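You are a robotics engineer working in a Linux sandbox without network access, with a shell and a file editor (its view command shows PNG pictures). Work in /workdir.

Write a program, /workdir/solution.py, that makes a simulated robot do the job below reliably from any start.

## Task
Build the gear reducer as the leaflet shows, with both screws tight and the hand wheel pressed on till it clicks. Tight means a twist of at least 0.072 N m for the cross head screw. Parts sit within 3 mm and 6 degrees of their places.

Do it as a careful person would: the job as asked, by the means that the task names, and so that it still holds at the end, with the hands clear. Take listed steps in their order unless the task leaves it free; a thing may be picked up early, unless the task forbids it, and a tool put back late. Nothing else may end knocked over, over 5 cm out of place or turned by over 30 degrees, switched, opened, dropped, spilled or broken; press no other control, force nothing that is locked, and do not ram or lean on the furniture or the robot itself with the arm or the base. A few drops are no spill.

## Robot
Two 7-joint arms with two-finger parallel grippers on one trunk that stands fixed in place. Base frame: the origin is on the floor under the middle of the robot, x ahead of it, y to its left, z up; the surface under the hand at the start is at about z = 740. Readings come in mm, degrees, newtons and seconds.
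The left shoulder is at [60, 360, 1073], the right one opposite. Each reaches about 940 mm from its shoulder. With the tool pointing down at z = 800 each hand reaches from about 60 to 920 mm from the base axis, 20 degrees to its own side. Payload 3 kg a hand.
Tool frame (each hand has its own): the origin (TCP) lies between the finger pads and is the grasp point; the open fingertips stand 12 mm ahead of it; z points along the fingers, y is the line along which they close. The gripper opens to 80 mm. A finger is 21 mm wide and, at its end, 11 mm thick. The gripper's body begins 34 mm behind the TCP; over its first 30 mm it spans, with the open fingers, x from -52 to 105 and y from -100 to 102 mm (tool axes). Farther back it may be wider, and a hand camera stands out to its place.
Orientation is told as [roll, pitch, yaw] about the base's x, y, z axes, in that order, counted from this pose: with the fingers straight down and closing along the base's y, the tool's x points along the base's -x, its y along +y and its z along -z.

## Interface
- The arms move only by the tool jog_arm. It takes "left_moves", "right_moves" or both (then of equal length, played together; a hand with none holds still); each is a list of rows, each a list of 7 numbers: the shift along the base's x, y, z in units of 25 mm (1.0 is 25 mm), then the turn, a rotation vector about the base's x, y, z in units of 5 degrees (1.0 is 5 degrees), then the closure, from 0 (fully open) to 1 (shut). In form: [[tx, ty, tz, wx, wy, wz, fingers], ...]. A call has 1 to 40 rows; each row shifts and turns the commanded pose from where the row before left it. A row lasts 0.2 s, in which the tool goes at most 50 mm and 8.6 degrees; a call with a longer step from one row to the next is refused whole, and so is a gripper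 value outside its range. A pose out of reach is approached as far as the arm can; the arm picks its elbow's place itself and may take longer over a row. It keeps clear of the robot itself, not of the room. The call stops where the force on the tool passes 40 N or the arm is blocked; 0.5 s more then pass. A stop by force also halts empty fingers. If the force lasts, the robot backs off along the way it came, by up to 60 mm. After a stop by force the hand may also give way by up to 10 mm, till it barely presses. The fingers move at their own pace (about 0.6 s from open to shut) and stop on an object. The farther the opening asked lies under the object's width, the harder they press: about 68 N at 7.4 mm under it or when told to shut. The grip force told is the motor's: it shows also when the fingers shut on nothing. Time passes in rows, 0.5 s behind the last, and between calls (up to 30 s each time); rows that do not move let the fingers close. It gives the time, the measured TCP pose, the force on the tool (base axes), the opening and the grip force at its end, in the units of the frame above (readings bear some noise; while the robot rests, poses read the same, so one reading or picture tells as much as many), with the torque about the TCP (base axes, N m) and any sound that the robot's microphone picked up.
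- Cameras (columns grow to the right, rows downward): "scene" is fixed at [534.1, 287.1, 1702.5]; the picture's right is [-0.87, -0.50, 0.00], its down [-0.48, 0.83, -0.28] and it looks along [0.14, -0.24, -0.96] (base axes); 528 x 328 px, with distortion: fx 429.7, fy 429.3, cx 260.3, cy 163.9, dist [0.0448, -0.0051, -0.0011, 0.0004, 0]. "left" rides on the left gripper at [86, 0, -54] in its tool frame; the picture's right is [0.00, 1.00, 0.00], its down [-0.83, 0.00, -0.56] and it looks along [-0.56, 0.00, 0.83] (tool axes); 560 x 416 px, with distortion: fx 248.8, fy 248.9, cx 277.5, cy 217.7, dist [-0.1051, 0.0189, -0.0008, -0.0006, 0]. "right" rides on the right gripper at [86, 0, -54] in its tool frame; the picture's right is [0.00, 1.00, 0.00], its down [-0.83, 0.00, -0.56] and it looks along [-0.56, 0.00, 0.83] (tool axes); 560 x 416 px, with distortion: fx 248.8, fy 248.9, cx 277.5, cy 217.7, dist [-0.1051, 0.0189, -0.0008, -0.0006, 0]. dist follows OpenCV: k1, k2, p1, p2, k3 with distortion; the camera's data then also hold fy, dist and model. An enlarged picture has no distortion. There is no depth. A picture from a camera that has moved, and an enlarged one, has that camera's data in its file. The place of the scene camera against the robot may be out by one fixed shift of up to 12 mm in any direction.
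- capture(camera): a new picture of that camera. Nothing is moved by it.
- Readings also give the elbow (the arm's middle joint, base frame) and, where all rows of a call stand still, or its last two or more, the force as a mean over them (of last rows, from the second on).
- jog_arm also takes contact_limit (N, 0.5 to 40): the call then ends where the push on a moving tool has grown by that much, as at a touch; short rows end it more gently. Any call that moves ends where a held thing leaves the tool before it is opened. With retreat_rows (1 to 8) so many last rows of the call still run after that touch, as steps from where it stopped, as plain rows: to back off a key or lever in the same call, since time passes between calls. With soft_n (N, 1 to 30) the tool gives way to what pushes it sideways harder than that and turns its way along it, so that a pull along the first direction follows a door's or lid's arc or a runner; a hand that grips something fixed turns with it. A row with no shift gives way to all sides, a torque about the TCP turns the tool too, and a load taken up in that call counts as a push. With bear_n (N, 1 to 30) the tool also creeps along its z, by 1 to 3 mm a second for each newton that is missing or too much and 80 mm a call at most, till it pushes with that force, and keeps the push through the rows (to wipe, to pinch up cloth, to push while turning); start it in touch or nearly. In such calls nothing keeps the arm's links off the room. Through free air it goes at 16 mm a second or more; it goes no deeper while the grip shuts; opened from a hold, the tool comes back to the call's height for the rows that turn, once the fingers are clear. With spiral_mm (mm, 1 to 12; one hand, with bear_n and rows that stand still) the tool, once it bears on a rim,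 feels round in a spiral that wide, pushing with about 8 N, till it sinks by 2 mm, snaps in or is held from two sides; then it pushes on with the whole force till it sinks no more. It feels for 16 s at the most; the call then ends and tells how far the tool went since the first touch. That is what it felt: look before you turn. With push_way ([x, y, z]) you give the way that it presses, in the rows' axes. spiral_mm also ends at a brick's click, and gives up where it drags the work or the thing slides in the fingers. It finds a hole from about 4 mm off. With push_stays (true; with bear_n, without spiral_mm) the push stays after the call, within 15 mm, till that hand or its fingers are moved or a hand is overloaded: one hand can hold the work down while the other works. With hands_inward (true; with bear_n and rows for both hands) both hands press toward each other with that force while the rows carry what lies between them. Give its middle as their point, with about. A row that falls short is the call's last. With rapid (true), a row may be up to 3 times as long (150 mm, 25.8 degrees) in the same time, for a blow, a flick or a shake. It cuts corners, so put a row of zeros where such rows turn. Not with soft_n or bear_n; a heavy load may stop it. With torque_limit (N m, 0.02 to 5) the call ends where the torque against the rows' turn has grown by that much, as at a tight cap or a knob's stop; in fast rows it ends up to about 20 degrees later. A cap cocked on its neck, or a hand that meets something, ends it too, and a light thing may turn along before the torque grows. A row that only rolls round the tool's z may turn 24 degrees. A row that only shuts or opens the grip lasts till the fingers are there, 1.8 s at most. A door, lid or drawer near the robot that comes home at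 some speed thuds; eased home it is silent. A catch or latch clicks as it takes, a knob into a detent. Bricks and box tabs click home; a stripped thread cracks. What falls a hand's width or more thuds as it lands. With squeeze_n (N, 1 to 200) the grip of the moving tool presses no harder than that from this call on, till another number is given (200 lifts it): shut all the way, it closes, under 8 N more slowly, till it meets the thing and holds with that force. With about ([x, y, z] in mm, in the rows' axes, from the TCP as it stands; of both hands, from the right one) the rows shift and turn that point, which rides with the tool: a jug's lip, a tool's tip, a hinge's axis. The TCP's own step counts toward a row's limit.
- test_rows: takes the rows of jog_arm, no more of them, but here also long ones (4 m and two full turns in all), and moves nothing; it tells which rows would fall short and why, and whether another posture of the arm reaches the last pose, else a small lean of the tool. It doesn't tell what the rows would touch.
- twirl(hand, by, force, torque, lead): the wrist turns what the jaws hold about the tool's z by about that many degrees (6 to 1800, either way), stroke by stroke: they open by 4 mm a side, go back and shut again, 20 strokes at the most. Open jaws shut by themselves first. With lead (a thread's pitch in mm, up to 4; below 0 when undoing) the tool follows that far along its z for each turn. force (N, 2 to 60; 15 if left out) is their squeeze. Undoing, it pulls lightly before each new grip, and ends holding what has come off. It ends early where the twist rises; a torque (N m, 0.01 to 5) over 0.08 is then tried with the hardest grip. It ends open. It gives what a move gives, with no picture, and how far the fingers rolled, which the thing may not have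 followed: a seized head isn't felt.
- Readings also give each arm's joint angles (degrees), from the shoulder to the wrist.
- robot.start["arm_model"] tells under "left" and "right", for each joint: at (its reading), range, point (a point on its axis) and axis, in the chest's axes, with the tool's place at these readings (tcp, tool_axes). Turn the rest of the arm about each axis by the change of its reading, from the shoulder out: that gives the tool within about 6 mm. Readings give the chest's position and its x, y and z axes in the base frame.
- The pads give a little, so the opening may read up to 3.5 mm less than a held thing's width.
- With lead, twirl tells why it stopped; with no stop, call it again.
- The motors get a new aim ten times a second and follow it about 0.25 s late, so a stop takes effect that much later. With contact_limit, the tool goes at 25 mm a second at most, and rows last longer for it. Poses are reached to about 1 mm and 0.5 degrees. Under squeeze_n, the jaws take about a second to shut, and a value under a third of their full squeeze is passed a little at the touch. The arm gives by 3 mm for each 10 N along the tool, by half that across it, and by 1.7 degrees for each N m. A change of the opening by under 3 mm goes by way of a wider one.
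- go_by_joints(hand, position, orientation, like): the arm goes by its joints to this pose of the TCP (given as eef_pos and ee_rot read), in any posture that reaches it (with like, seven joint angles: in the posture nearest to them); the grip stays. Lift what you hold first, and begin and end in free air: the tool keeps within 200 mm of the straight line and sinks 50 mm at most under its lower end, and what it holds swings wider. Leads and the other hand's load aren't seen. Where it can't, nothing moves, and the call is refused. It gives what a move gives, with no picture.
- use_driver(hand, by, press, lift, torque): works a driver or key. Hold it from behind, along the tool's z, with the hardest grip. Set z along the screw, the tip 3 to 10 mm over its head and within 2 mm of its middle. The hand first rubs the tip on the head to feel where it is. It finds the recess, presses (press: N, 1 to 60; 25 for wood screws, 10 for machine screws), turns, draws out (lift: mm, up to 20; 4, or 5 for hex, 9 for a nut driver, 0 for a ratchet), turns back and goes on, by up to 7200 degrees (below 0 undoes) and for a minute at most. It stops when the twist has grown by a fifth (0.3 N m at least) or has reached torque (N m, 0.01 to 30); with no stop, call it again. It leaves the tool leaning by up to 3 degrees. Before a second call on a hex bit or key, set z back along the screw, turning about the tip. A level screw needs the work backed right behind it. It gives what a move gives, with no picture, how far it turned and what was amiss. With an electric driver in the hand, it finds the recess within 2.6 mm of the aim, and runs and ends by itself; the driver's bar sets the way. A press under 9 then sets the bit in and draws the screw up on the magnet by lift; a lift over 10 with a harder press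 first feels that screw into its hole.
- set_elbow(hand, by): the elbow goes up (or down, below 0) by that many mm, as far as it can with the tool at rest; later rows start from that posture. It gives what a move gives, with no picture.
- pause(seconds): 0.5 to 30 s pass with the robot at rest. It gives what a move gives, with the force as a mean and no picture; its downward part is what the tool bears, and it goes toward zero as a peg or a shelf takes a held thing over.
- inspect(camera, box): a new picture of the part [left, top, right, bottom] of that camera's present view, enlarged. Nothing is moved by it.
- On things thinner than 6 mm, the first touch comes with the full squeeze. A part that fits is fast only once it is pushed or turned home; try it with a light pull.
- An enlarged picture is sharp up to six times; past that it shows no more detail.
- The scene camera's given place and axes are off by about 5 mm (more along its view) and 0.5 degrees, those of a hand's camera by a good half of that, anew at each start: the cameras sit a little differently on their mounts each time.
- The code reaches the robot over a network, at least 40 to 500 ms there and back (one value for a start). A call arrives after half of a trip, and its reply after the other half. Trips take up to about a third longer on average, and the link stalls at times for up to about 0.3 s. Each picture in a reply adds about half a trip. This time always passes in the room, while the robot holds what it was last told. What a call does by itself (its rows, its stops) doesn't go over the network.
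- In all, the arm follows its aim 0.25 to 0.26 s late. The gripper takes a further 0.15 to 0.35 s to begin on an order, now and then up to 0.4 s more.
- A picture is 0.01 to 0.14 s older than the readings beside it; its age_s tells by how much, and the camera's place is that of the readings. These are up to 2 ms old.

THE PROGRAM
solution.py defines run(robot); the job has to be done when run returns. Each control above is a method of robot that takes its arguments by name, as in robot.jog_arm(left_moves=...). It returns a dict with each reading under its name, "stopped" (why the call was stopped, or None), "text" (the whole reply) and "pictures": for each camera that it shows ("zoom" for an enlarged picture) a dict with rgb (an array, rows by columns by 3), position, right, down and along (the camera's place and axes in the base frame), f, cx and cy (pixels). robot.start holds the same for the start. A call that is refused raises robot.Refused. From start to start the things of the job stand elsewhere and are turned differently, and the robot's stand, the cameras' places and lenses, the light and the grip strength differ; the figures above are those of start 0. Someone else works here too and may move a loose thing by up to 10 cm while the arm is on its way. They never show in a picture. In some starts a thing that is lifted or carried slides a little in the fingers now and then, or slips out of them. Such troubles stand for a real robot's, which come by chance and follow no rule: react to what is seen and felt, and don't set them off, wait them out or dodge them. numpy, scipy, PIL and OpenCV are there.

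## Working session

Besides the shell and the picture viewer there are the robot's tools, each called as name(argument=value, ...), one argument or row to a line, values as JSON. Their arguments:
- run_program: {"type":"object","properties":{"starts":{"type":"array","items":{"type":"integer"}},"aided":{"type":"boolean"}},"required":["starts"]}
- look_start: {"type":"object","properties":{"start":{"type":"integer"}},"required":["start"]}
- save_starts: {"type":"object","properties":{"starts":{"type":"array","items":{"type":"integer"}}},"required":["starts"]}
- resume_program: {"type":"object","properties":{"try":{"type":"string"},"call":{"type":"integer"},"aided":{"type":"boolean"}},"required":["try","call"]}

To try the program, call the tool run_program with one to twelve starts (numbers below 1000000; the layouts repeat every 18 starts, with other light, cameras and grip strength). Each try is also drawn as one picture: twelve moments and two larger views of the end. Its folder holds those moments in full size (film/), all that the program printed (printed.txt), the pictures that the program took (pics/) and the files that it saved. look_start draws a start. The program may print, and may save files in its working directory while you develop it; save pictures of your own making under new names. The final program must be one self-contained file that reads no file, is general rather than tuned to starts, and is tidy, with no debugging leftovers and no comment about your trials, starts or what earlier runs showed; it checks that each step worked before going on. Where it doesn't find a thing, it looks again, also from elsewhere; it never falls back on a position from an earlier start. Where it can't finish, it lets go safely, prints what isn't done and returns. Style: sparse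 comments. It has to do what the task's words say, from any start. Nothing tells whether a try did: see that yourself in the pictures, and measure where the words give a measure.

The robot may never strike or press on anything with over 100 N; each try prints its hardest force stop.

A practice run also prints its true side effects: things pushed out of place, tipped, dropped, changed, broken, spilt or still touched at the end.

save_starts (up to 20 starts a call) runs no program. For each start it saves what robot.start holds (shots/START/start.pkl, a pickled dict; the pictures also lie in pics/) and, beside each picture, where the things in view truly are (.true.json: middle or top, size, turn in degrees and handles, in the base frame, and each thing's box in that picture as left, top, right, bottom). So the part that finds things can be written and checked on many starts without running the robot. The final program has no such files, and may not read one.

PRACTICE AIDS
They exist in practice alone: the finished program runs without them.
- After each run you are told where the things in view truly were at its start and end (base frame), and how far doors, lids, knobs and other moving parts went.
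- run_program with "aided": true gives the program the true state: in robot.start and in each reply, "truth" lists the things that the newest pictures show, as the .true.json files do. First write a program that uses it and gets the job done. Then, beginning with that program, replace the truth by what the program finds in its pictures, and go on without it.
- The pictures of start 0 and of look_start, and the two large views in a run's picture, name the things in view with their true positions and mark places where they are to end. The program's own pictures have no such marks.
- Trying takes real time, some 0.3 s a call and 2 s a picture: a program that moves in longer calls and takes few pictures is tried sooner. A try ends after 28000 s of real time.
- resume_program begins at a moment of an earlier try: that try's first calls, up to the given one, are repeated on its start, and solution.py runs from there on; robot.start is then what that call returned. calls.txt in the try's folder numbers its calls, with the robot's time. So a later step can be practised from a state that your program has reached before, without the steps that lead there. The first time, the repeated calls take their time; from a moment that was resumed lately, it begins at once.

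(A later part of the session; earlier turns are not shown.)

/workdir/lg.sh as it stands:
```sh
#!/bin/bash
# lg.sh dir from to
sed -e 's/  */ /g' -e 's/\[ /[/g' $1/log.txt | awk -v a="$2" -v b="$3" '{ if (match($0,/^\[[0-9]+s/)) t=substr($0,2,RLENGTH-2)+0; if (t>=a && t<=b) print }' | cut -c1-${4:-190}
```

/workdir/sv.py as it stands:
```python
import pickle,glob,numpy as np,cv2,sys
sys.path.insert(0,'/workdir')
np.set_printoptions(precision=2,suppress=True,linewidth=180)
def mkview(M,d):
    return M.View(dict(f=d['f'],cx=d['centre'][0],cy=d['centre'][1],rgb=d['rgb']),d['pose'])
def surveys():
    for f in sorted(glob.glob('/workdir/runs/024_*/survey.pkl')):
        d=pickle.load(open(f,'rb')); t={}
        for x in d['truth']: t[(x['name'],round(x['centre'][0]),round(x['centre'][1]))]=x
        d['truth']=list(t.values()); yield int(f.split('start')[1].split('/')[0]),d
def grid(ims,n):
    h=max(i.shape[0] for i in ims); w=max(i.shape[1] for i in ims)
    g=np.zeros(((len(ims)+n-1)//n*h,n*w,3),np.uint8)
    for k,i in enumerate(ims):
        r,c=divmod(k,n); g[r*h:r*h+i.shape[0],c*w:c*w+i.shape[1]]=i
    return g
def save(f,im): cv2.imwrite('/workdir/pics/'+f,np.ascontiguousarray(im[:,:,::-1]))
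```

run_program(
  starts=[2,3,4,8,9,14,0,5],
  aided=true,
)

```text
start 2: the program ran to its end; ended at 549 s after 246 calls; force stops 0; side effects: none; picture: runs/027_start2/film.png
truly, at the start (base frame, mm): reducer base middle [653.0, 52.0, 769.0], turned -69.0 degrees; flanged bush middle [867.0, 102.0, 748.0], turned -91.0 degrees; input shaft middle [781.0, 325.0, 783.0], turned -89.0 degrees; flanged bush middle [855.0, 218.0, 748.0], turned -123.0 degrees; short shaft middle [782.0, 282.0, 774.0], turned -89.0 degrees; flanged bush middle [602.0, 365.0, 748.0], turned -69.0 degrees; short shaft middle [782.0, 239.0, 774.0], turned -89.0 degrees; pinion gear middle [662.0, 241.0, 757.0], turned -84.0 degrees; double gear middle [612.0, 305.0, 757.0], turned -88.0 degrees; gear spacer middle [656.0, -151.0, 747.0], turned -77.0 degrees; output gear middle [589.0, -187.0, 751.0], turned -95.0 degrees; bearing bridge middle [848.0, -44.0, 758.0], turned -93.0 degrees; hand wheel middle [708.0, -164.0, 749.0], turned -55.0 degrees
truly, at the end (base frame, mm): reducer base middle [653.0, 52.0, 769.0], turned -69.0 degrees; flanged bush middle [869.0, 102.0, 748.0], turned -90.0 degrees; input shaft middle [782.0, 324.0, 783.0], turned -89.0 degrees; flanged bush middle [855.0, 218.0, 748.0], turned -123.0 degrees; short shaft middle [782.0, 282.0, 774.0], turned -90.0 degrees; short shaft middle [782.0, 238.0, 774.0], turned -90.0 degrees; pinion gear middle [674.0, 296.0, 757.0], turned -85.0 degrees; double gear middle [614.0, 305.0, 758.0], turned -88.0 degrees; gear spacer middle [657.0, -150.0, 747.0], turned -76.0 degrees; output gear middle [589.0, -186.0, 751.0], turned -101.0 degrees; bearing bridge middle [849.0, -43.0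, 758.0], turned -94.0 degrees; cross head screw middle [783.0, 195.0, 757.0], turned -87.0 degrees; cross head screw middle [783.0, 152.0, 757.0], turned -90.0 degrees; hand wheel middle [769.0, -242.0, 749.0], turned -62.0 degrees; shaft holder middle [782.0, 239.0, 748.0], turned -90.0 degrees; leaflet middle [1022.0, 93.0, 873.0], turned -88.0 degrees
[345s] SLIP pinion [662.7, 240.7, 814.3]
spa200 bus200 bri200 scr40 han40!! out200!! sho40 dou40 pin40!! bus40 dou40 spa200 sho200 bri200 scr200!!

start 3: the program ran to its end; ended at 553 s after 279 calls; force stops 1, the hardest at 40 N; side effects: none; picture: runs/027_start3/film.png
truly, at the start (base frame, mm): reducer base middle [697.0, 61.0, 769.0], turned -88.0 degrees; flanged bush middle [744.0, 208.0, 748.0], turned -100.0 degrees; input shaft middle [822.0, 394.0, 783.0], turned -94.0 degrees; flanged bush middle [727.0, 254.0, 748.0], turned -101.0 degrees; short shaft middle [819.0, 351.0, 774.0], turned -94.0 degrees; flanged bush middle [731.0, 341.0, 748.0], turned -54.0 degrees; short shaft middle [816.0, 308.0, 774.0], turned -94.0 degrees; pinion gear middle [597.0, 223.0, 757.0], turned -115.0 degrees; double gear middle [646.0, 295.0, 757.0], turned -100.0 degrees; gear spacer middle [761.0, -152.0, 747.0], turned -106.0 degrees; output gear middle [593.0, -151.0, 751.0], turned -112.0 degrees; bearing bridge middle [819.0, 42.0, 758.0], turned -85.0 degrees; cross head screw middle [813.0, 265.0, 757.0], turned -94.0 degrees; cross head screw middle [809.0, 222.0, 757.0], turned -94.0 degrees; hand wheel middle [681.0, -194.0, 749.0], turned -76.0 degrees; cross screwdriver middle [672.0, -347.0, 755.0], turned -23.0 degrees
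truly, at the end (base frame, mm): reducer base middle [697.0, 61.0, 769.0], turned -88.0 degrees; flanged bush middle [743.0, 209.0, 748.0], turned -101.0 degrees; input shaft middle [822.0, 394.0, 783.0], turned -94.0 degrees; flanged bush middle [727.0, 254.0, 748.0], turned -101.0 degrees; short shaft middle [819.0, 351.0, 774.0], turned -109.0 degrees; flanged bush middle [731.0, 341.0, 748.0], turned -54.0 degrees; short shaft middle [816.0, 308.0, 774.0], turned -94.0 degrees; pinion gear middle [598.0, 223.0, 758.0], turned -114.0 degrees; double gear middle [650.0, 296.0, 758.0], turned -100.0 degrees; gear spacer middle [764.0, -152.0, 747.0], turned -104.0 degrees; output gear middle [595.0, -152.0, 751.0], turned -114.0 degrees; bearing bridge middle [821.0, 40.0, 758.0], turned -85.0 degrees; cross head screw middle [813.0, 265.0, 757.0], turned -96.0 degrees; hand wheel middle [712.0, -242.0, 749.0], turned -76.0 degrees; shaft holder middle [816.0, 309.0, 748.0], turned -94.0 degrees; bridge rest middle [819.0, 41.0, 747.0], turned -85.0 degrees
[330s] SLIP short shaft [822.7, 350.3, 815.1]
han200!! spa40 out200 scr200 sho40 dou200 bus40 bri40 pin40 sho40!! out200 bus200 pin40 bri40 scr40 spa40 dou200

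start 4: the program ran to its end; ended at 617 s after 295 calls; force stops 0; side effects: none; picture: runs/027_start4/film.png
truly, at the start (base frame, mm): reducer base middle [706.0, 31.0, 769.0], turned -87.0 degrees; flanged bush middle [702.0, 178.0, 748.0], turned -97.0 degrees; input shaft middle [798.0, 402.0, 783.0], turned -80.0 degrees; flanged bush middle [701.0, 269.0, 748.0], turned -64.0 degrees; short shaft middle [806.0, 359.0, 774.0], turned -80.0 degrees; flanged bush middle [732.0, 332.0, 748.0], turned -88.0 degrees; short shaft middle [813.0, 317.0, 774.0], turned -80.0 degrees; pinion gear middle [564.0, 116.0, 757.0], turned -88.0 degrees; double gear middle [579.0, 207.0, 757.0], turned -97.0 degrees; gear spacer middle [759.0, -101.0, 747.0], turned -118.0 degrees; output gear middle [587.0, -153.0, 751.0], turned -90.0 degrees; bearing bridge middle [808.0, 67.0, 758.0], turned -95.0 degrees; cross head screw middle [821.0, 275.0, 757.0], turned -80.0 degrees; cross head screw middle [828.0, 232.0, 757.0], turned -80.0 degrees; hand wheel middle [832.0, -105.0, 749.0], turned -95.0 degrees; cross screwdriver middle [698.0, -334.0, 755.0], turned -27.0 degrees
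truly, at the end (base frame, mm): reducer base middle [706.0, 31.0, 769.0], turned -87.0 degrees; flanged bush middle [703.0, 178.0, 748.0], turned -97.0 degrees; input shaft middle [798.0, 402.0, 783.0], turned -80.0 degrees; flanged bush middle [701.0, 269.0, 748.0], turned -64.0 degrees; short shaft middle [806.0, 359.0, 774.0], turned -80.0 degrees; flanged bush middle [732.0, 332.0, 748.0], turned -88.0 degrees; short shaft middle [813.0, 317.0, 774.0], turned -80.0 degrees; pinion gear middle [564.0, 116.0, 757.0], turned -88.0 degrees; double gear middle [579.0, 208.0, 758.0], turned -97.0 degrees; gear spacer middle [758.0, -100.0, 747.0], turned -116.0 degrees; output gear middle [588.0, -153.0, 751.0], turned -91.0 degrees; bearing bridge middle [807.0, 65.0, 758.0], turned -95.0 degrees; cross head screw middle [822.0, 274.0, 758.0], turned -83.0 degrees; cross head screw middle [828.0, 232.0, 757.0], turned -80.0 degrees; hand wheel middle [784.0, -152.0, 749.0], turned -78.0 degrees; bridge rest middle [806.0, 67.0, 747.0], turned -95.0 degrees
dou200 sho200 han200!! scr40 pin200 bus200 out40 bri40 spa40 pin40 sho200 dou40 bus200 out40 scr40 bri40 spa200

start 8: the program ran to its end; ended at 540 s after 261 calls; force stops 0; side effects: none; picture: runs/027_start8/film.png
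truly, at the start (base frame, mm): reducer base middle [645.0, 55.0, 769.0], turned -92.0 degrees; flanged bush middle [857.0, 81.0, 748.0], turned -121.0 degrees; input shaft middle [824.0, 347.0, 783.0], turned -96.0 degrees; flanged bush middle [658.0, 258.0, 748.0], turned -96.0 degrees; short shaft middle [820.0, 304.0, 774.0], turned -96.0 degrees; flanged bush middle [716.0, 269.0, 748.0], turned -108.0 degrees; short shaft middle [815.0, 261.0, 774.0], turned -96.0 degrees; pinion gear middle [598.0, 242.0, 757.0], turned -69.0 degrees; double gear middle [595.0, 327.0, 757.0], turned -105.0 degrees; gear spacer middle [594.0, -121.0, 747.0], turned -124.0 degrees; output gear middle [679.0, -186.0, 751.0], turned -75.0 degrees; bearing bridge middle [780.0, -27.0, 758.0], turned -69.0 degrees; cross head screw middle [811.0, 218.0, 757.0], turned -96.0 degrees; cross head screw middle [807.0, 175.0, 757.0], turned -96.0 degrees; hand wheel middle [810.0, -163.0, 749.0], turned -101.0 degrees; cross screwdriver middle [678.0, -351.0, 755.0], turned 13.0 degrees
truly, at the end (base frame, mm): reducer base middle [645.0, 55.0, 769.0], turned -92.0 degrees; flanged bush middle [857.0, 81.0, 748.0], turned -121.0 degrees; input shaft middle [824.0, 347.0, 783.0], turned -96.0 degrees; flanged bush middle [658.0, 258.0, 748.0], turned -96.0 degrees; short shaft middle [820.0, 304.0, 774.0], turned -96.0 degrees; flanged bush middle [716.0, 269.0, 748.0], turned -108.0 degrees; short shaft middle [815.0, 261.0, 774.0], turned -96.0 degrees; pinion gear middle [580.0, 162.0, 758.0], turned -67.0 degrees; double gear middle [597.0, 328.0, 758.0], turned -105.0 degrees; gear spacer middle [596.0, -120.0, 747.0], turned -125.0 degrees; output gear middle [680.0, -186.0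, 751.0], turned -75.0 degrees; bearing bridge middle [787.0, -25.0, 758.0], turned -69.0 degrees; cross head screw middle [811.0, 219.0, 757.0], turned -98.0 degrees; cross head screw middle [807.0, 176.0, 757.0], turned -96.0 degrees; hand wheel middle [809.0, -163.0, 749.0], turned -101.0 degrees; bridge rest middle [784.0, -25.0, 747.0], turned -69.0 degrees
[252s] SLIP bridge [782.5, -26.7, 787.8]
pin40!! spa40 dou200 sho200 scr40 out40 bri40!! han200 bus200 sho40 out200 bus40 dou40 scr40~-0.4 spa40 han40

start 9: the program ran to its end; ended at 679 s after 297 calls; force stops 0; side effects: none; picture: runs/027_start9/film.png
truly, at the start (base frame, mm): reducer base middle [638.0, 48.0, 769.0], turned -127.0 degrees; flanged bush middle [730.0, 192.0, 748.0], turned -106.0 degrees; input shaft middle [791.0, 336.0, 783.0], turned -87.0 degrees; flanged bush middle [860.0, 227.0, 748.0], turned -115.0 degrees; short shaft middle [793.0, 293.0, 774.0], turned -87.0 degrees; flanged bush middle [674.0, 356.0, 748.0], turned -88.0 degrees; short shaft middle [795.0, 250.0, 774.0], turned -87.0 degrees; pinion gear middle [605.0, 190.0, 757.0], turned -107.0 degrees; double gear middle [640.0, 285.0, 757.0], turned -97.0 degrees; gear spacer middle [684.0, -145.0, 747.0], turned -81.0 degrees; output gear middle [578.0, -91.0, 751.0], turned -91.0 degrees; bearing bridge middle [791.0, 23.0, 758.0], turned -67.0 degrees; cross head screw middle [796.0, 207.0, 757.0], turned -87.0 degrees; cross head screw middle [798.0, 164.0, 757.0], turned -87.0 degrees; hand wheel middle [772.0, -119.0, 749.0], turned -61.0 degrees; shaft holder middle [795.0, 251.0, 748.0], turned -87.0 degrees
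truly, at the end (base frame, mm): reducer base middle [638.0, 48.0, 769.0], turned -127.0 degrees; flanged bush middle [730.0, 190.0, 748.0], turned -105.0 degrees; input shaft middle [790.0, 336.0, 783.0], turned -87.0 degrees; flanged bush middle [860.0, 227.0, 748.0], turned -115.0 degrees; short shaft middle [792.0, 293.0, 774.0], turned -88.0 degrees; flanged bush middle [674.0, 356.0, 748.0], turned -88.0 degrees; short shaft middle [794.0, 250.0, 774.0], turned -87.0 degrees; pinion gear middle [606.0, 190.0, 758.0], turned -105.0 degrees; double gear middle [643.0, 284.0, 758.0], turned -96.0 degrees; gear spacer middle [574.0, -261.0, 746.0], turned -23.0 degrees; output gear middle [583.0, -91.0, 751.0], turned -92.0 degrees; bearing bridge middle [793.0, 23.0, 758.0], turned -67.0 degrees; cross head screw middle [796.0, 207.0, 757.0], turned -92.0 degrees; cross head screw middle [798.0, 164.0, 757.0], turned -87.0 degrees; hand wheel middle [773.0, -118.0, 749.0], turned -62.0 degrees; shaft holder middle [794.0, 251.0, 748.0], turned -87.0 degrees
[176s] SLIP spacer [685.9, -145.5, 804.9]
han40 bri40~3.8 spa40!! dou200 sho200 pin200 bus40 scr200 out200 han40 bus200 dou200 bri40 pin200 scr200 out200 sho40

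start 14: the program ran to its end; ended at 579 s after 278 calls; force stops 0; side effects: none; picture: runs/027_start14/film.png
truly, at the start (base frame, mm): reducer base middle [688.0, 63.0, 769.0], turned -57.0 degrees; flanged bush middle [702.0, 223.0, 748.0], turned -93.0 degrees; input shaft middle [896.0, 336.0, 783.0], turned -120.0 degrees; flanged bush middle [712.0, 269.0, 748.0], turned -92.0 degrees; short shaft middle [875.0, 299.0, 774.0], turned -120.0 degrees; flanged bush middle [682.0, 368.0, 748.0], turned -61.0 degrees; short shaft middle [854.0, 261.0, 774.0], turned -120.0 degrees; pinion gear middle [575.0, 174.0, 757.0], turned -65.0 degrees; double gear middle [602.0, 301.0, 757.0], turned -74.0 degrees; gear spacer middle [694.0, -97.0, 747.0], turned -119.0 degrees; output gear middle [626.0, -216.0, 751.0], turned -59.0 degrees; bearing bridge middle [852.0, 16.0, 758.0], turned -102.0 degrees; cross head screw middle [833.0, 224.0, 757.0], turned -120.0 degrees; cross head screw middle [811.0, 186.0, 757.0], turned -120.0 degrees; hand wheel middle [705.0, -141.0, 749.0], turned -94.0 degrees; bridge rest middle [852.0, 16.0, 747.0], turned -102.0 degrees
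truly, at the end (base frame, mm): reducer base middle [688.0, 63.0, 769.0], turned -57.0 degrees; flanged bush middle [702.0, 223.0, 748.0], turned -93.0 degrees; input shaft middle [897.0, 334.0, 783.0], turned -120.0 degrees; flanged bush middle [711.0, 272.0, 748.0], turned -93.0 degrees; short shaft middle [875.0, 296.0, 774.0], turned -119.0 degrees; flanged bush middle [682.0, 368.0, 748.0], turned -61.0 degrees; short shaft middle [854.0, 259.0, 774.0], turned -120.0 degrees; pinion gear middle [576.0, 172.0, 758.0], turned -65.0 degrees; double gear middle [601.0, 338.0, 758.0], turned -73.0 degrees; gear spacer middle [697.0, -98.0, 747.0], turned -118.0 degrees; output gear middle [626.0, -217.0, 751.0], turned -59.0 degrees; bearing bridge middle [852.0, 16.0, 758.0], turned -102.0 degrees; cross head screw middle [833.0, 222.0, 757.0], turned -122.0 degrees; hand wheel middle [707.0, -140.0, 749.0], turned -96.0 degrees; bridge rest middle [852.0, 16.0, 747.0], turned -102.0 degrees; cross screwdriver middle [797.0, -316.0, 755.0], turned 14.0 degrees
[542s] SLIP double gear [620.9, 410.3, 868.1]
out200 spa200 dou40 pin40 scr40 bus40 sho200 han200 out40 scr40 sho200~1.1 pin40 han40 bus40 dou40!! spa200

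start 0: the program ran to its end; ended at 563 s after 286 calls; force stops 0; side effects: none; picture: runs/027_start0/film.png
truly, at the start (base frame, mm): reducer base middle [664.0, 53.0, 769.0], turned -68.0 degrees; flanged bush middle [776.0, 175.0, 748.0], turned -91.0 degrees; input shaft middle [786.0, 423.0, 783.0], turned -89.0 degrees; flanged bush middle [699.0, 258.0, 748.0], turned -72.0 degrees; short shaft middle [787.0, 380.0, 774.0], turned -89.0 degrees; flanged bush middle [722.0, 354.0, 748.0], turned -96.0 degrees; short shaft middle [788.0, 337.0, 774.0], turned -89.0 degrees; pinion gear middle [630.0, 214.0, 757.0], turned -68.0 degrees; double gear middle [627.0, 293.0, 757.0], turned -77.0 degrees; gear spacer middle [631.0, -163.0, 747.0], turned -53.0 degrees; output gear middle [597.0, -226.0, 751.0], turned -82.0 degrees; bearing bridge middle [799.0, -17.0, 758.0], turned -67.0 degrees; hand wheel middle [732.0, -154.0, 749.0], turned -80.0 degrees; bridge rest middle [799.0, -17.0, 747.0], turned -67.0 degrees; cross screwdriver middle [786.0, -331.0, 755.0], turned -20.0 degrees
truly, at the end (base frame, mm): reducer base middle [664.0, 53.0, 769.0], turned -68.0 degrees; flanged bush middle [776.0, 176.0, 748.0], turned -91.0 degrees; input shaft middle [786.0, 423.0, 783.0], turned -89.0 degrees; flanged bush middle [699.0, 258.0, 748.0], turned -72.0 degrees; short shaft middle [787.0, 380.0, 774.0], turned -89.0 degrees; flanged bush middle [722.0, 354.0, 748.0], turned -96.0 degrees; short shaft middle [788.0, 337.0, 774.0], turned -89.0 degrees; pinion gear middle [632.0, 214.0, 757.0], turned -67.0 degrees; double gear middle [658.0, 360.0, 757.0], turned -69.0 degrees; gear spacer middle [632.0, -163.0, 747.0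], turned -52.0 degrees; output gear middle [599.0, -225.0, 751.0], turned -82.0 degrees; bearing bridge middle [801.0, -16.0, 758.0], turned -66.0 degrees; cross head screw middle [788.0, 295.0, 757.0], turned -88.0 degrees; cross head screw middle [790.0, 251.0, 757.0], turned -89.0 degrees; hand wheel middle [730.0, -150.0, 749.0], turned -80.0 degrees; shaft holder middle [788.0, 338.0, 748.0], turned -89.0 degrees
sho40 dou40!! scr40 bus40 pin40 han200 out40 bri200 spa200 bus40 scr40!! spa200 out40 han200 bri40 sho200 pin40

start 5: the program ran to its end; ended at 615 s after 314 calls; force stops 0; side effects: none; picture: runs/027_start5/film.png
truly, at the start (base frame, mm): reducer base middle [658.0, 81.0, 769.0], turned -61.0 degrees; flanged bush middle [686.0, 245.0, 748.0], turned -112.0 degrees; input shaft middle [845.0, 404.0, 783.0], turned -94.0 degrees; flanged bush middle [758.0, 241.0, 748.0], turned -75.0 degrees; short shaft middle [842.0, 361.0, 774.0], turned -94.0 degrees; flanged bush middle [721.0, 341.0, 748.0], turned -80.0 degrees; short shaft middle [839.0, 318.0, 774.0], turned -94.0 degrees; pinion gear middle [580.0, 215.0, 757.0], turned -67.0 degrees; double gear middle [628.0, 315.0, 757.0], turned -78.0 degrees; gear spacer middle [679.0, -83.0, 747.0], turned -99.0 degrees; output gear middle [669.0, -207.0, 751.0], turned -89.0 degrees; bearing bridge middle [805.0, 81.0, 758.0], turned -98.0 degrees; cross head screw middle [836.0, 275.0, 757.0], turned -94.0 degrees; cross head screw middle [833.0, 232.0, 757.0], turned -94.0 degrees; hand wheel middle [733.0, -139.0, 749.0], turned -127.0 degrees; cross screwdriver middle [683.0, -337.0, 755.0], turned -29.0 degrees
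truly, at the end (base frame, mm): reducer base middle [658.0, 81.0, 769.0], turned -61.0 degrees; flanged bush middle [687.0, 247.0, 748.0], turned -110.0 degrees; input shaft middle [845.0, 404.0, 783.0], turned -94.0 degrees; flanged bush middle [758.0, 241.0, 748.0], turned -75.0 degrees; short shaft middle [842.0, 361.0, 774.0], turned -94.0 degrees; flanged bush middle [721.0, 341.0, 748.0], turned -80.0 degrees; short shaft middle [839.0, 318.0, 774.0], turned -94.0 degrees; pinion gear middle [581.0, 214.0, 757.0], turned -66.0 degrees; double gear middle [631.0, 315.0, 758.0], turned -79.0 degrees; gear spacer middle [679.0, -84.0, 747.0], turned -98.0 degrees; output gear middle [670.0, -205.0, 751.0], turned -88.0 degrees; bearing bridge middle [807.0, 82.0, 758.0], turned -98.0 degrees; cross head screw middle [836.0, 275.0, 757.0], turned -95.0 degrees; cross head screw middle [833.0, 233.0, 757.0], turned -94.0 degrees; hand wheel middle [733.0, -140.0, 749.0], turned -127.0 degrees; bridge rest middle [806.0, 81.0, 747.0], turned -98.0 degrees
scr200 bus40 spa40 pin200 bri200 sho40 han40 out200 dou200 spa200 scr40 sho200 dou200 out200 bus40 pin40 han200 bri40
```

```bash
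cd /workdir; for d in runs/027_*; do echo "== $d"; grep -B4 -A1 "^TROUBLE" $d/log.txt | grep -v "SLIDE\|^--" | sed -e 's/  */ /g; s/np.float64//; s/the commanded pose.*//' | cut -c1-150 | grep -v "pick\|lift\|bear"; done
```

```text
== runs/027_start0
[88s #40] n016 locate double gear 0.45 0.78 [ -0.42 0.7 1.18 0.17 -0.21 -13.77]
[105s #44] gripped 0.00 [ 0.7 0.5 -0.8]
TROUBLE double gear 40 the fingers missed the double gear
 truth double gear [658.0, 360.0, 757.0] [740.0, 775.0] tilt 0
[364s #181] gripped 7.70 [ 0.3 -0.4 1.1]
[365s #183] n042 in hand screw 0.19 0.93 [ 0.61 0.06 -1.08 -1.57 0.48 -0.22]
[371s #186] n043 in hand screw 0.19 0.37 [-3.2 0.02 -2.84 0.08 -5.08 0.08]
TROUBLE screw 40 the screw does not sit in the fingers as it should
 truth cross head screw [788.0, 295.0, 757.0] [749.0, 765.0] tilt 0
== runs/027_start14
[536s #255] gripped 17.80 [ 0.1 -0.4 0.1]
[538s #257] n056 in hand double gear 0.39 0.88 [ 0.82 -0. 1.61 0.2 0.04 -0.06]
 <jog_arm #258> stopped in row 9 (left hand): the held thing left the tool; 
 at [620.9, 410.3, 868.1] [-0.1, 0.2, -73.1] F [0.7, -0.7, 0.6] T [-0.02, -0.02, 0.03] 0.1
TROUBLE double gear 40 the left hand did not get where it was sent
 truth double gear [601.0, 338.0, 758.0] [740.0, 775.0] tilt 0
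== runs/027_start2
[195s #86] n024 in hand screw 0.23 0.94 [-0.07 0. 0.05 0.02 -0.06 -0.01]
[213s #93] n025 locate hand wheel 0.03 0.00 [-6.46 2.21 -0.04 -0. 0.01 0. ]
TROUBLE hand wheel 40 the hand wheel is not where it was
 truth hand wheel [769.0, -242.0, 749.0] [740.0, 758.0] tilt 0
[238s #100] gripped 17.00 [1.7 0.2 1.1]
[239s #102] n027 in hand output gear 0.43 0.85 [-0.67 -0.08 0.06 0.42 -0.27 0.33]
[245s #105] n028 in hand output gear 0.25 0.48 [ 0.74 -0.18 0.01 -0.84 0.01 -2.05]
TROUBLE output gear 200 the output gear does not sit in the fingers as it should
 truth output gear [589.0, -186.0, 751.0] [740.0, 762.0] tilt 0
[337s #145] gripped 17.20 [0.1 0.3 0. ]
[339s #147] n036 in hand pinion 0.45 0.86 [ 0.29 -0.07 -0.57 -0.06 -1.15 -0.54]
 <jog_arm #149> stopped in row 9 (left hand): the held thing left the tool; 
 at [662.7, 240.7, 814.3] [0.5, 0.3, -124.5] F [1.2, 0.1, -0.4] T [-0.01, 0.04, -0.01] 0.0
TROUBLE pinion 40 the left hand did not get where it was sent
 truth pinion gear [674.0, 296.0, 757.0] [740.0, 775.0] tilt 0
[535s #237] n052 locate screw 0.58 0.88 [-0.66 -3.76 -0.18 0.16 0.17 0. ]
[542s #241] gripped 7.60 [-0.4 0.1 1.1]
[544s #243] n053 in hand screw 0.20 0.41 [-3.97 0.09 -2.39 -0.48 -4.32 -0.08]
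TROUBLE screw 200 the screw does not sit in the fingers as it should
 truth cross head screw [783.0, 195.0, 757.0] [749.0, 765.0] tilt 0
== runs/027_start3
[42s #21] n010 identify holder 0.37 0.77 [816.2 306.6 739.29] -94.28
[42s #21] blob double gear 0.14 [645.32 293.37] 90.03
[42s #22] n011 identify double gear 0.51 0.66 [646.39 294.14 739.77] 93.16
[65s #25] n012 locate hand wheel 0.03 0.00 [-5.19 -7.43 0.02 0. -0. -0. ]
TROUBLE hand wheel 200 the hand wheel is not where it was
 truth hand wheel [712.0, -242.0, 749.0] [740.0, 758.0] tilt 0
[323s #161] n038 in hand short shaft 0.35 0.79 [-0.61 0.04 0.93 0.12 -0. 0.17]
 <jog_arm #162> stops so far: 1, the hardest at 40 N
 <jog_arm #163> stops so far: 1, the hardest at 40 N | stopped in row 10 (left hand): the held thing left the tool; 
 at [822.7, 350.3, 815.1] [-0.3, 8.2, -64.2] F [0.1, -0.5, 1.9] T [-0.01, -0.02, -0.01] 0.0
TROUBLE short shaft 40 the left hand did not get where it was sent
 <jog_arm #164> stops so far: 1, the hardest at 40 N
== runs/027_start4
[151s #61] n017 in hand short shaft 0.37 0.79 [0.18 0. 0.01 0.05 0.51 0.11]
[168s #68] n018 locate hand wheel 0.02 0.00 [-5.56 5.21 -0.01 0. 0. 0. ]
TROUBLE hand wheel 200 the hand wheel is not where it was
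 truth hand wheel [784.0, -152.0, 749.0] [740.0, 758.0] tilt 0
== runs/027_start5
== runs/027_start8
[9s #17] n009 identify bush 0.64 0.90 [657.42 257.7 740.3 ] 0.21
[46s #21] blob double gear 0.41 [594.68 326.41] 89.92
[46s #22] n010 identify double gear 0.46 0.85 [594.12 328.27 739.63] 75.35
[59s #24] n011 locate pinion 0.02 0.00 [ 4.1 7.67 -0.02 0.01 0.01 50.97]
TROUBLE pinion 40 the pinion is not where it was
 truth pinion gear [582.0, 174.0, 758.0] [740.0, 775.0] tilt 0
[249s #111] gripped 25.20 [0.6 0.3 1.9]
 <jog_arm #112> stopped in row 5 (right hand): the held thing left the tool; 
 at [782.5, -26.7, 787.8] [0.3, -0.2, 110.8] F [0.6, 0.5, -0.1] T [-0.04, 0.02, -0.05] 0.1
TROUBLE bridge 40 the right hand did not get where it was sent
== runs/027_start9
[168s #67] gripped 17.50 [ 0. -0.2 0.3]
[170s #69] n020 in hand spacer 0.45 0.93 [-1.13 0.07 -0.13 0.04 -0.51 -0.01]
 <jog_arm #71> stopped in row 8 (right hand): the held thing left the tool; 
 at [685.9, -145.5, 804.9] [-0.3, -0.3, 29.7] F [0.4, 0.3, -0.5] T [0.0, 0.03, 0.01] 0.0
TROUBLE spacer 40 the right hand did not get where it was sent
 truth gear spacer [574.0, -261.0, 746.0] [740.0, 753.0] tilt 180
```

```bash
cd /workdir && cat t13.py; ls runs | grep 024; ./lg.sh runs/026_start1 0 100 150 | grep -v "blob\|identify\|in hand\|base 0\|truth" | head -20;  ./lg.sh runs/026_start0 440 520 150 | grep -v "blob\|identify\|truth" | head -20
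```

```text
from sv import *
import solution as M
from solution import *
import time
class FA:
    loaded=False; part=None
    def __init__(s,vd): s.v=mkview(M,vd); s.pose=vd['tool']; s.opening=vd['opening']
    def look(s,*a): return s.v
class R: start=pickle.load(open('/workdir/shots/0/start.pkl','rb')); Refused=KeyError
def setup(d,ks=(3,0)):
    job=Job(R); c=job.cell
    for t in d['truth']:
        K=NAMES.get(t['name']); P=frame([*t['centre'][:2],t['foot_top_z'][0]],t['yaw'])
        if K is INPUT_SHAFT: c.holder.local=P@frame([86,0,-4])
        if K is BRIDGE: c.parts.append(Part(REST,raised(P,-14)))
        for p in c.every(K):
            if p.local is None: p.local=P; break
    for k in ks: job.eyes.chart(Overview(FA(d['views'][k])))
    return job
if __name__=='__main__':
  ims=[]
  for s,d in surveys():
    job=setup(d); c=job.cell
    im=np.zeros(GRID.shape,'u1')[...,:1].repeat(3,2); im[c.floor_plan==0]=60; im[c.floor_plan>0]=160; im[c.floor_plan<0]=(200,0,0)
    for p in c.parts:
        ij=np.rint((carry(p.pose,p.kind.cloud)[:,:2]-WORK_AREA[0])/4).astype(int); im[ij[:,0],ij[:,1]]=(0,0,255)
    ij=np.rint((c.clutter[:,:2]-WORK_AREA[0])/4).astype(int); im[ij[:,0],ij[:,1],1]=255
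    ims.append(cv2.resize(im[::-1,::-1],None,fx=2,fy=2,interpolation=0))
    out=[]; t0=time.time()
    def shift(part):
        cost,arm,hold=c.plan(part); sp=c.free_spots(part)[0]
        out.append(f'EARLY {part.kind.name} {cost:.0f} {arm.name[0]} rp {Rotation.from_matrix(hold[:3,:3]@DOWNWARD).as_euler("xyz",degrees=True)[:2].round()} at {hold[0,3]:.0f} to {sp[:2,3]}')
        part.local=sp@frame(turn=yaw_of(c.base.pose))
    def build_in(part,seat):
        cost,arm,hold=c.plan(part,raised(c.base.pose@seat.local,seat.drop),seat.turns); tag=''
        if cost>25:
            spots=c.free_spots(part); tag=f'(direct {cost:.0f}; relay {spots[0][:2,3] if spots else None})'
            cost,arm,hold=c.plan(part)
        if arm is None: out.append(f'{part.kind.name} NONE')
        elif cost>20 or tag or part.kind is BRIDGE: out.append(f'{part.kind.name} {cost:.0f} {arm.name[0]} rp {Rotation.from_matrix(hold[:3,:3]@DOWNWARD).as_euler("xyz",degrees=True)[:2].round()} at {hold[:3,3].round()} gap {clearance(part.pose@hold,hand_boxes(part.kind.width+12),c.cloud(part.middle,200,[part])):.1f} spare {arm.spare_reach(part.pose@hold):.0f} {tag}')
        part.host,part.local=c.base,seat.local
    job.build_in=build_in; job.persist=lambda a:a(0); job.tighten=lambda s:0; job.shift=shift; job.prepare=lambda:0
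    for n,st in job.steps(): st()
    M._print(s,s%18,f'{time.time()-t0:.0f}s','; '.join(out))
  save('s.png',grid(ims,3))
024_start110
024_start111
024_start112
024_start113
024_start114
024_start115
024_start116
024_start117
024_start118
024_start120
024_start122
024_start124
[0s #0] ===== finding the parts
[50s #21] ===== making room for the spacer
[50s #21] ===== making room for the double gear
[50s #21] ===== making room for the pinion
[50s #21] ===== making room for the output gear
[50s #21] ===== making room for the bridge
[50s #21] ===== making room for the hand wheel
[50s #21] ===== a bush
[72s #23] n011 locate bush 0.65 0.91 [1.67 -0.87 0.52 -0.02 0.27 -0.01]
[75s #24] pick bush left 12.27 (np.float64(-10.122836032688689), array([2.79, 16.02, -0. ])) 26.01 [2.44 -0.43 21.65]
[82s #27] gripped 18.80 [-0.2 -0.1 0.1]
[95s #33] bear 5 [-0.55 2.93 2.84 -0.18 -0.17 -0.01] [0.7 -0.8 3.2]
[98s #34] bear 6 [-0.85 2.93 2.94 -0.15 -0.07 -0.01] [1.2 -0.2 4.4]
[100s #35] bear 10 [-0.85 2.83 2.84 -0.28 -0.14 -0.39] [0.7 -0.3 10.5]
[451s #182] bear 5 [0.3 -0.31 -1.34 0.21 0.17 -0.24] [0.8 -0.1 5.2]
[455s #185] n063 base 0.45 0.71 [0.86 0.99 1.17 0.57 -0.18 0.11]
[455s #185] n064 lift output gear 0.43 0.88 0.00 [0.32 -0.2 -0.94 -0.34 -0.06 -0.53]
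[455s #185] ===== the bridge
[470s #187] n065 locate bridge 0.63 0.94 [0.5 -0.24 0.31 -0.07 -0.05 -0.17]
[472s #188] pick bridge right 13.92 (np.float64(113.18148488555953), array([2.29, -5.56, 0. ])) 5.60 [18. -0.78 11.46]
[478s #191] gripped 25.70 [1.1 0. 0.3]
[479s #193] n066 in hand bridge 0.56 0.91 [-0.13 -0.02 -0.16 -0.23 -0.17 0.07]
!!!!! Trying again: there is no room to set the bridge down.
[482s #195] n067 in hand bridge 0.57 0.91 [0.03 0. -0.02 0.04 0.01 -0.01]
[482s #196] n068 base 0.36 0.67 [-0.4 0.43 -0.03 0.4 -0.05 0.23]
[498s #199] bear 5 [1.95 0.53 -1.35 0.16 -0.48 0.1 ] [1.1 -0.5 5. ]
[502s #202] n069 base 0.44 0.67 [1.77 2.2 -0.5 0.67 -0.1 0.22]
[502s #202] n070 lift bridge 0.63 0.87 0.00 [0.47 -0.63 0.15 -0.49 -0.39 -0.03]
[502s #202] ===== a screw
```

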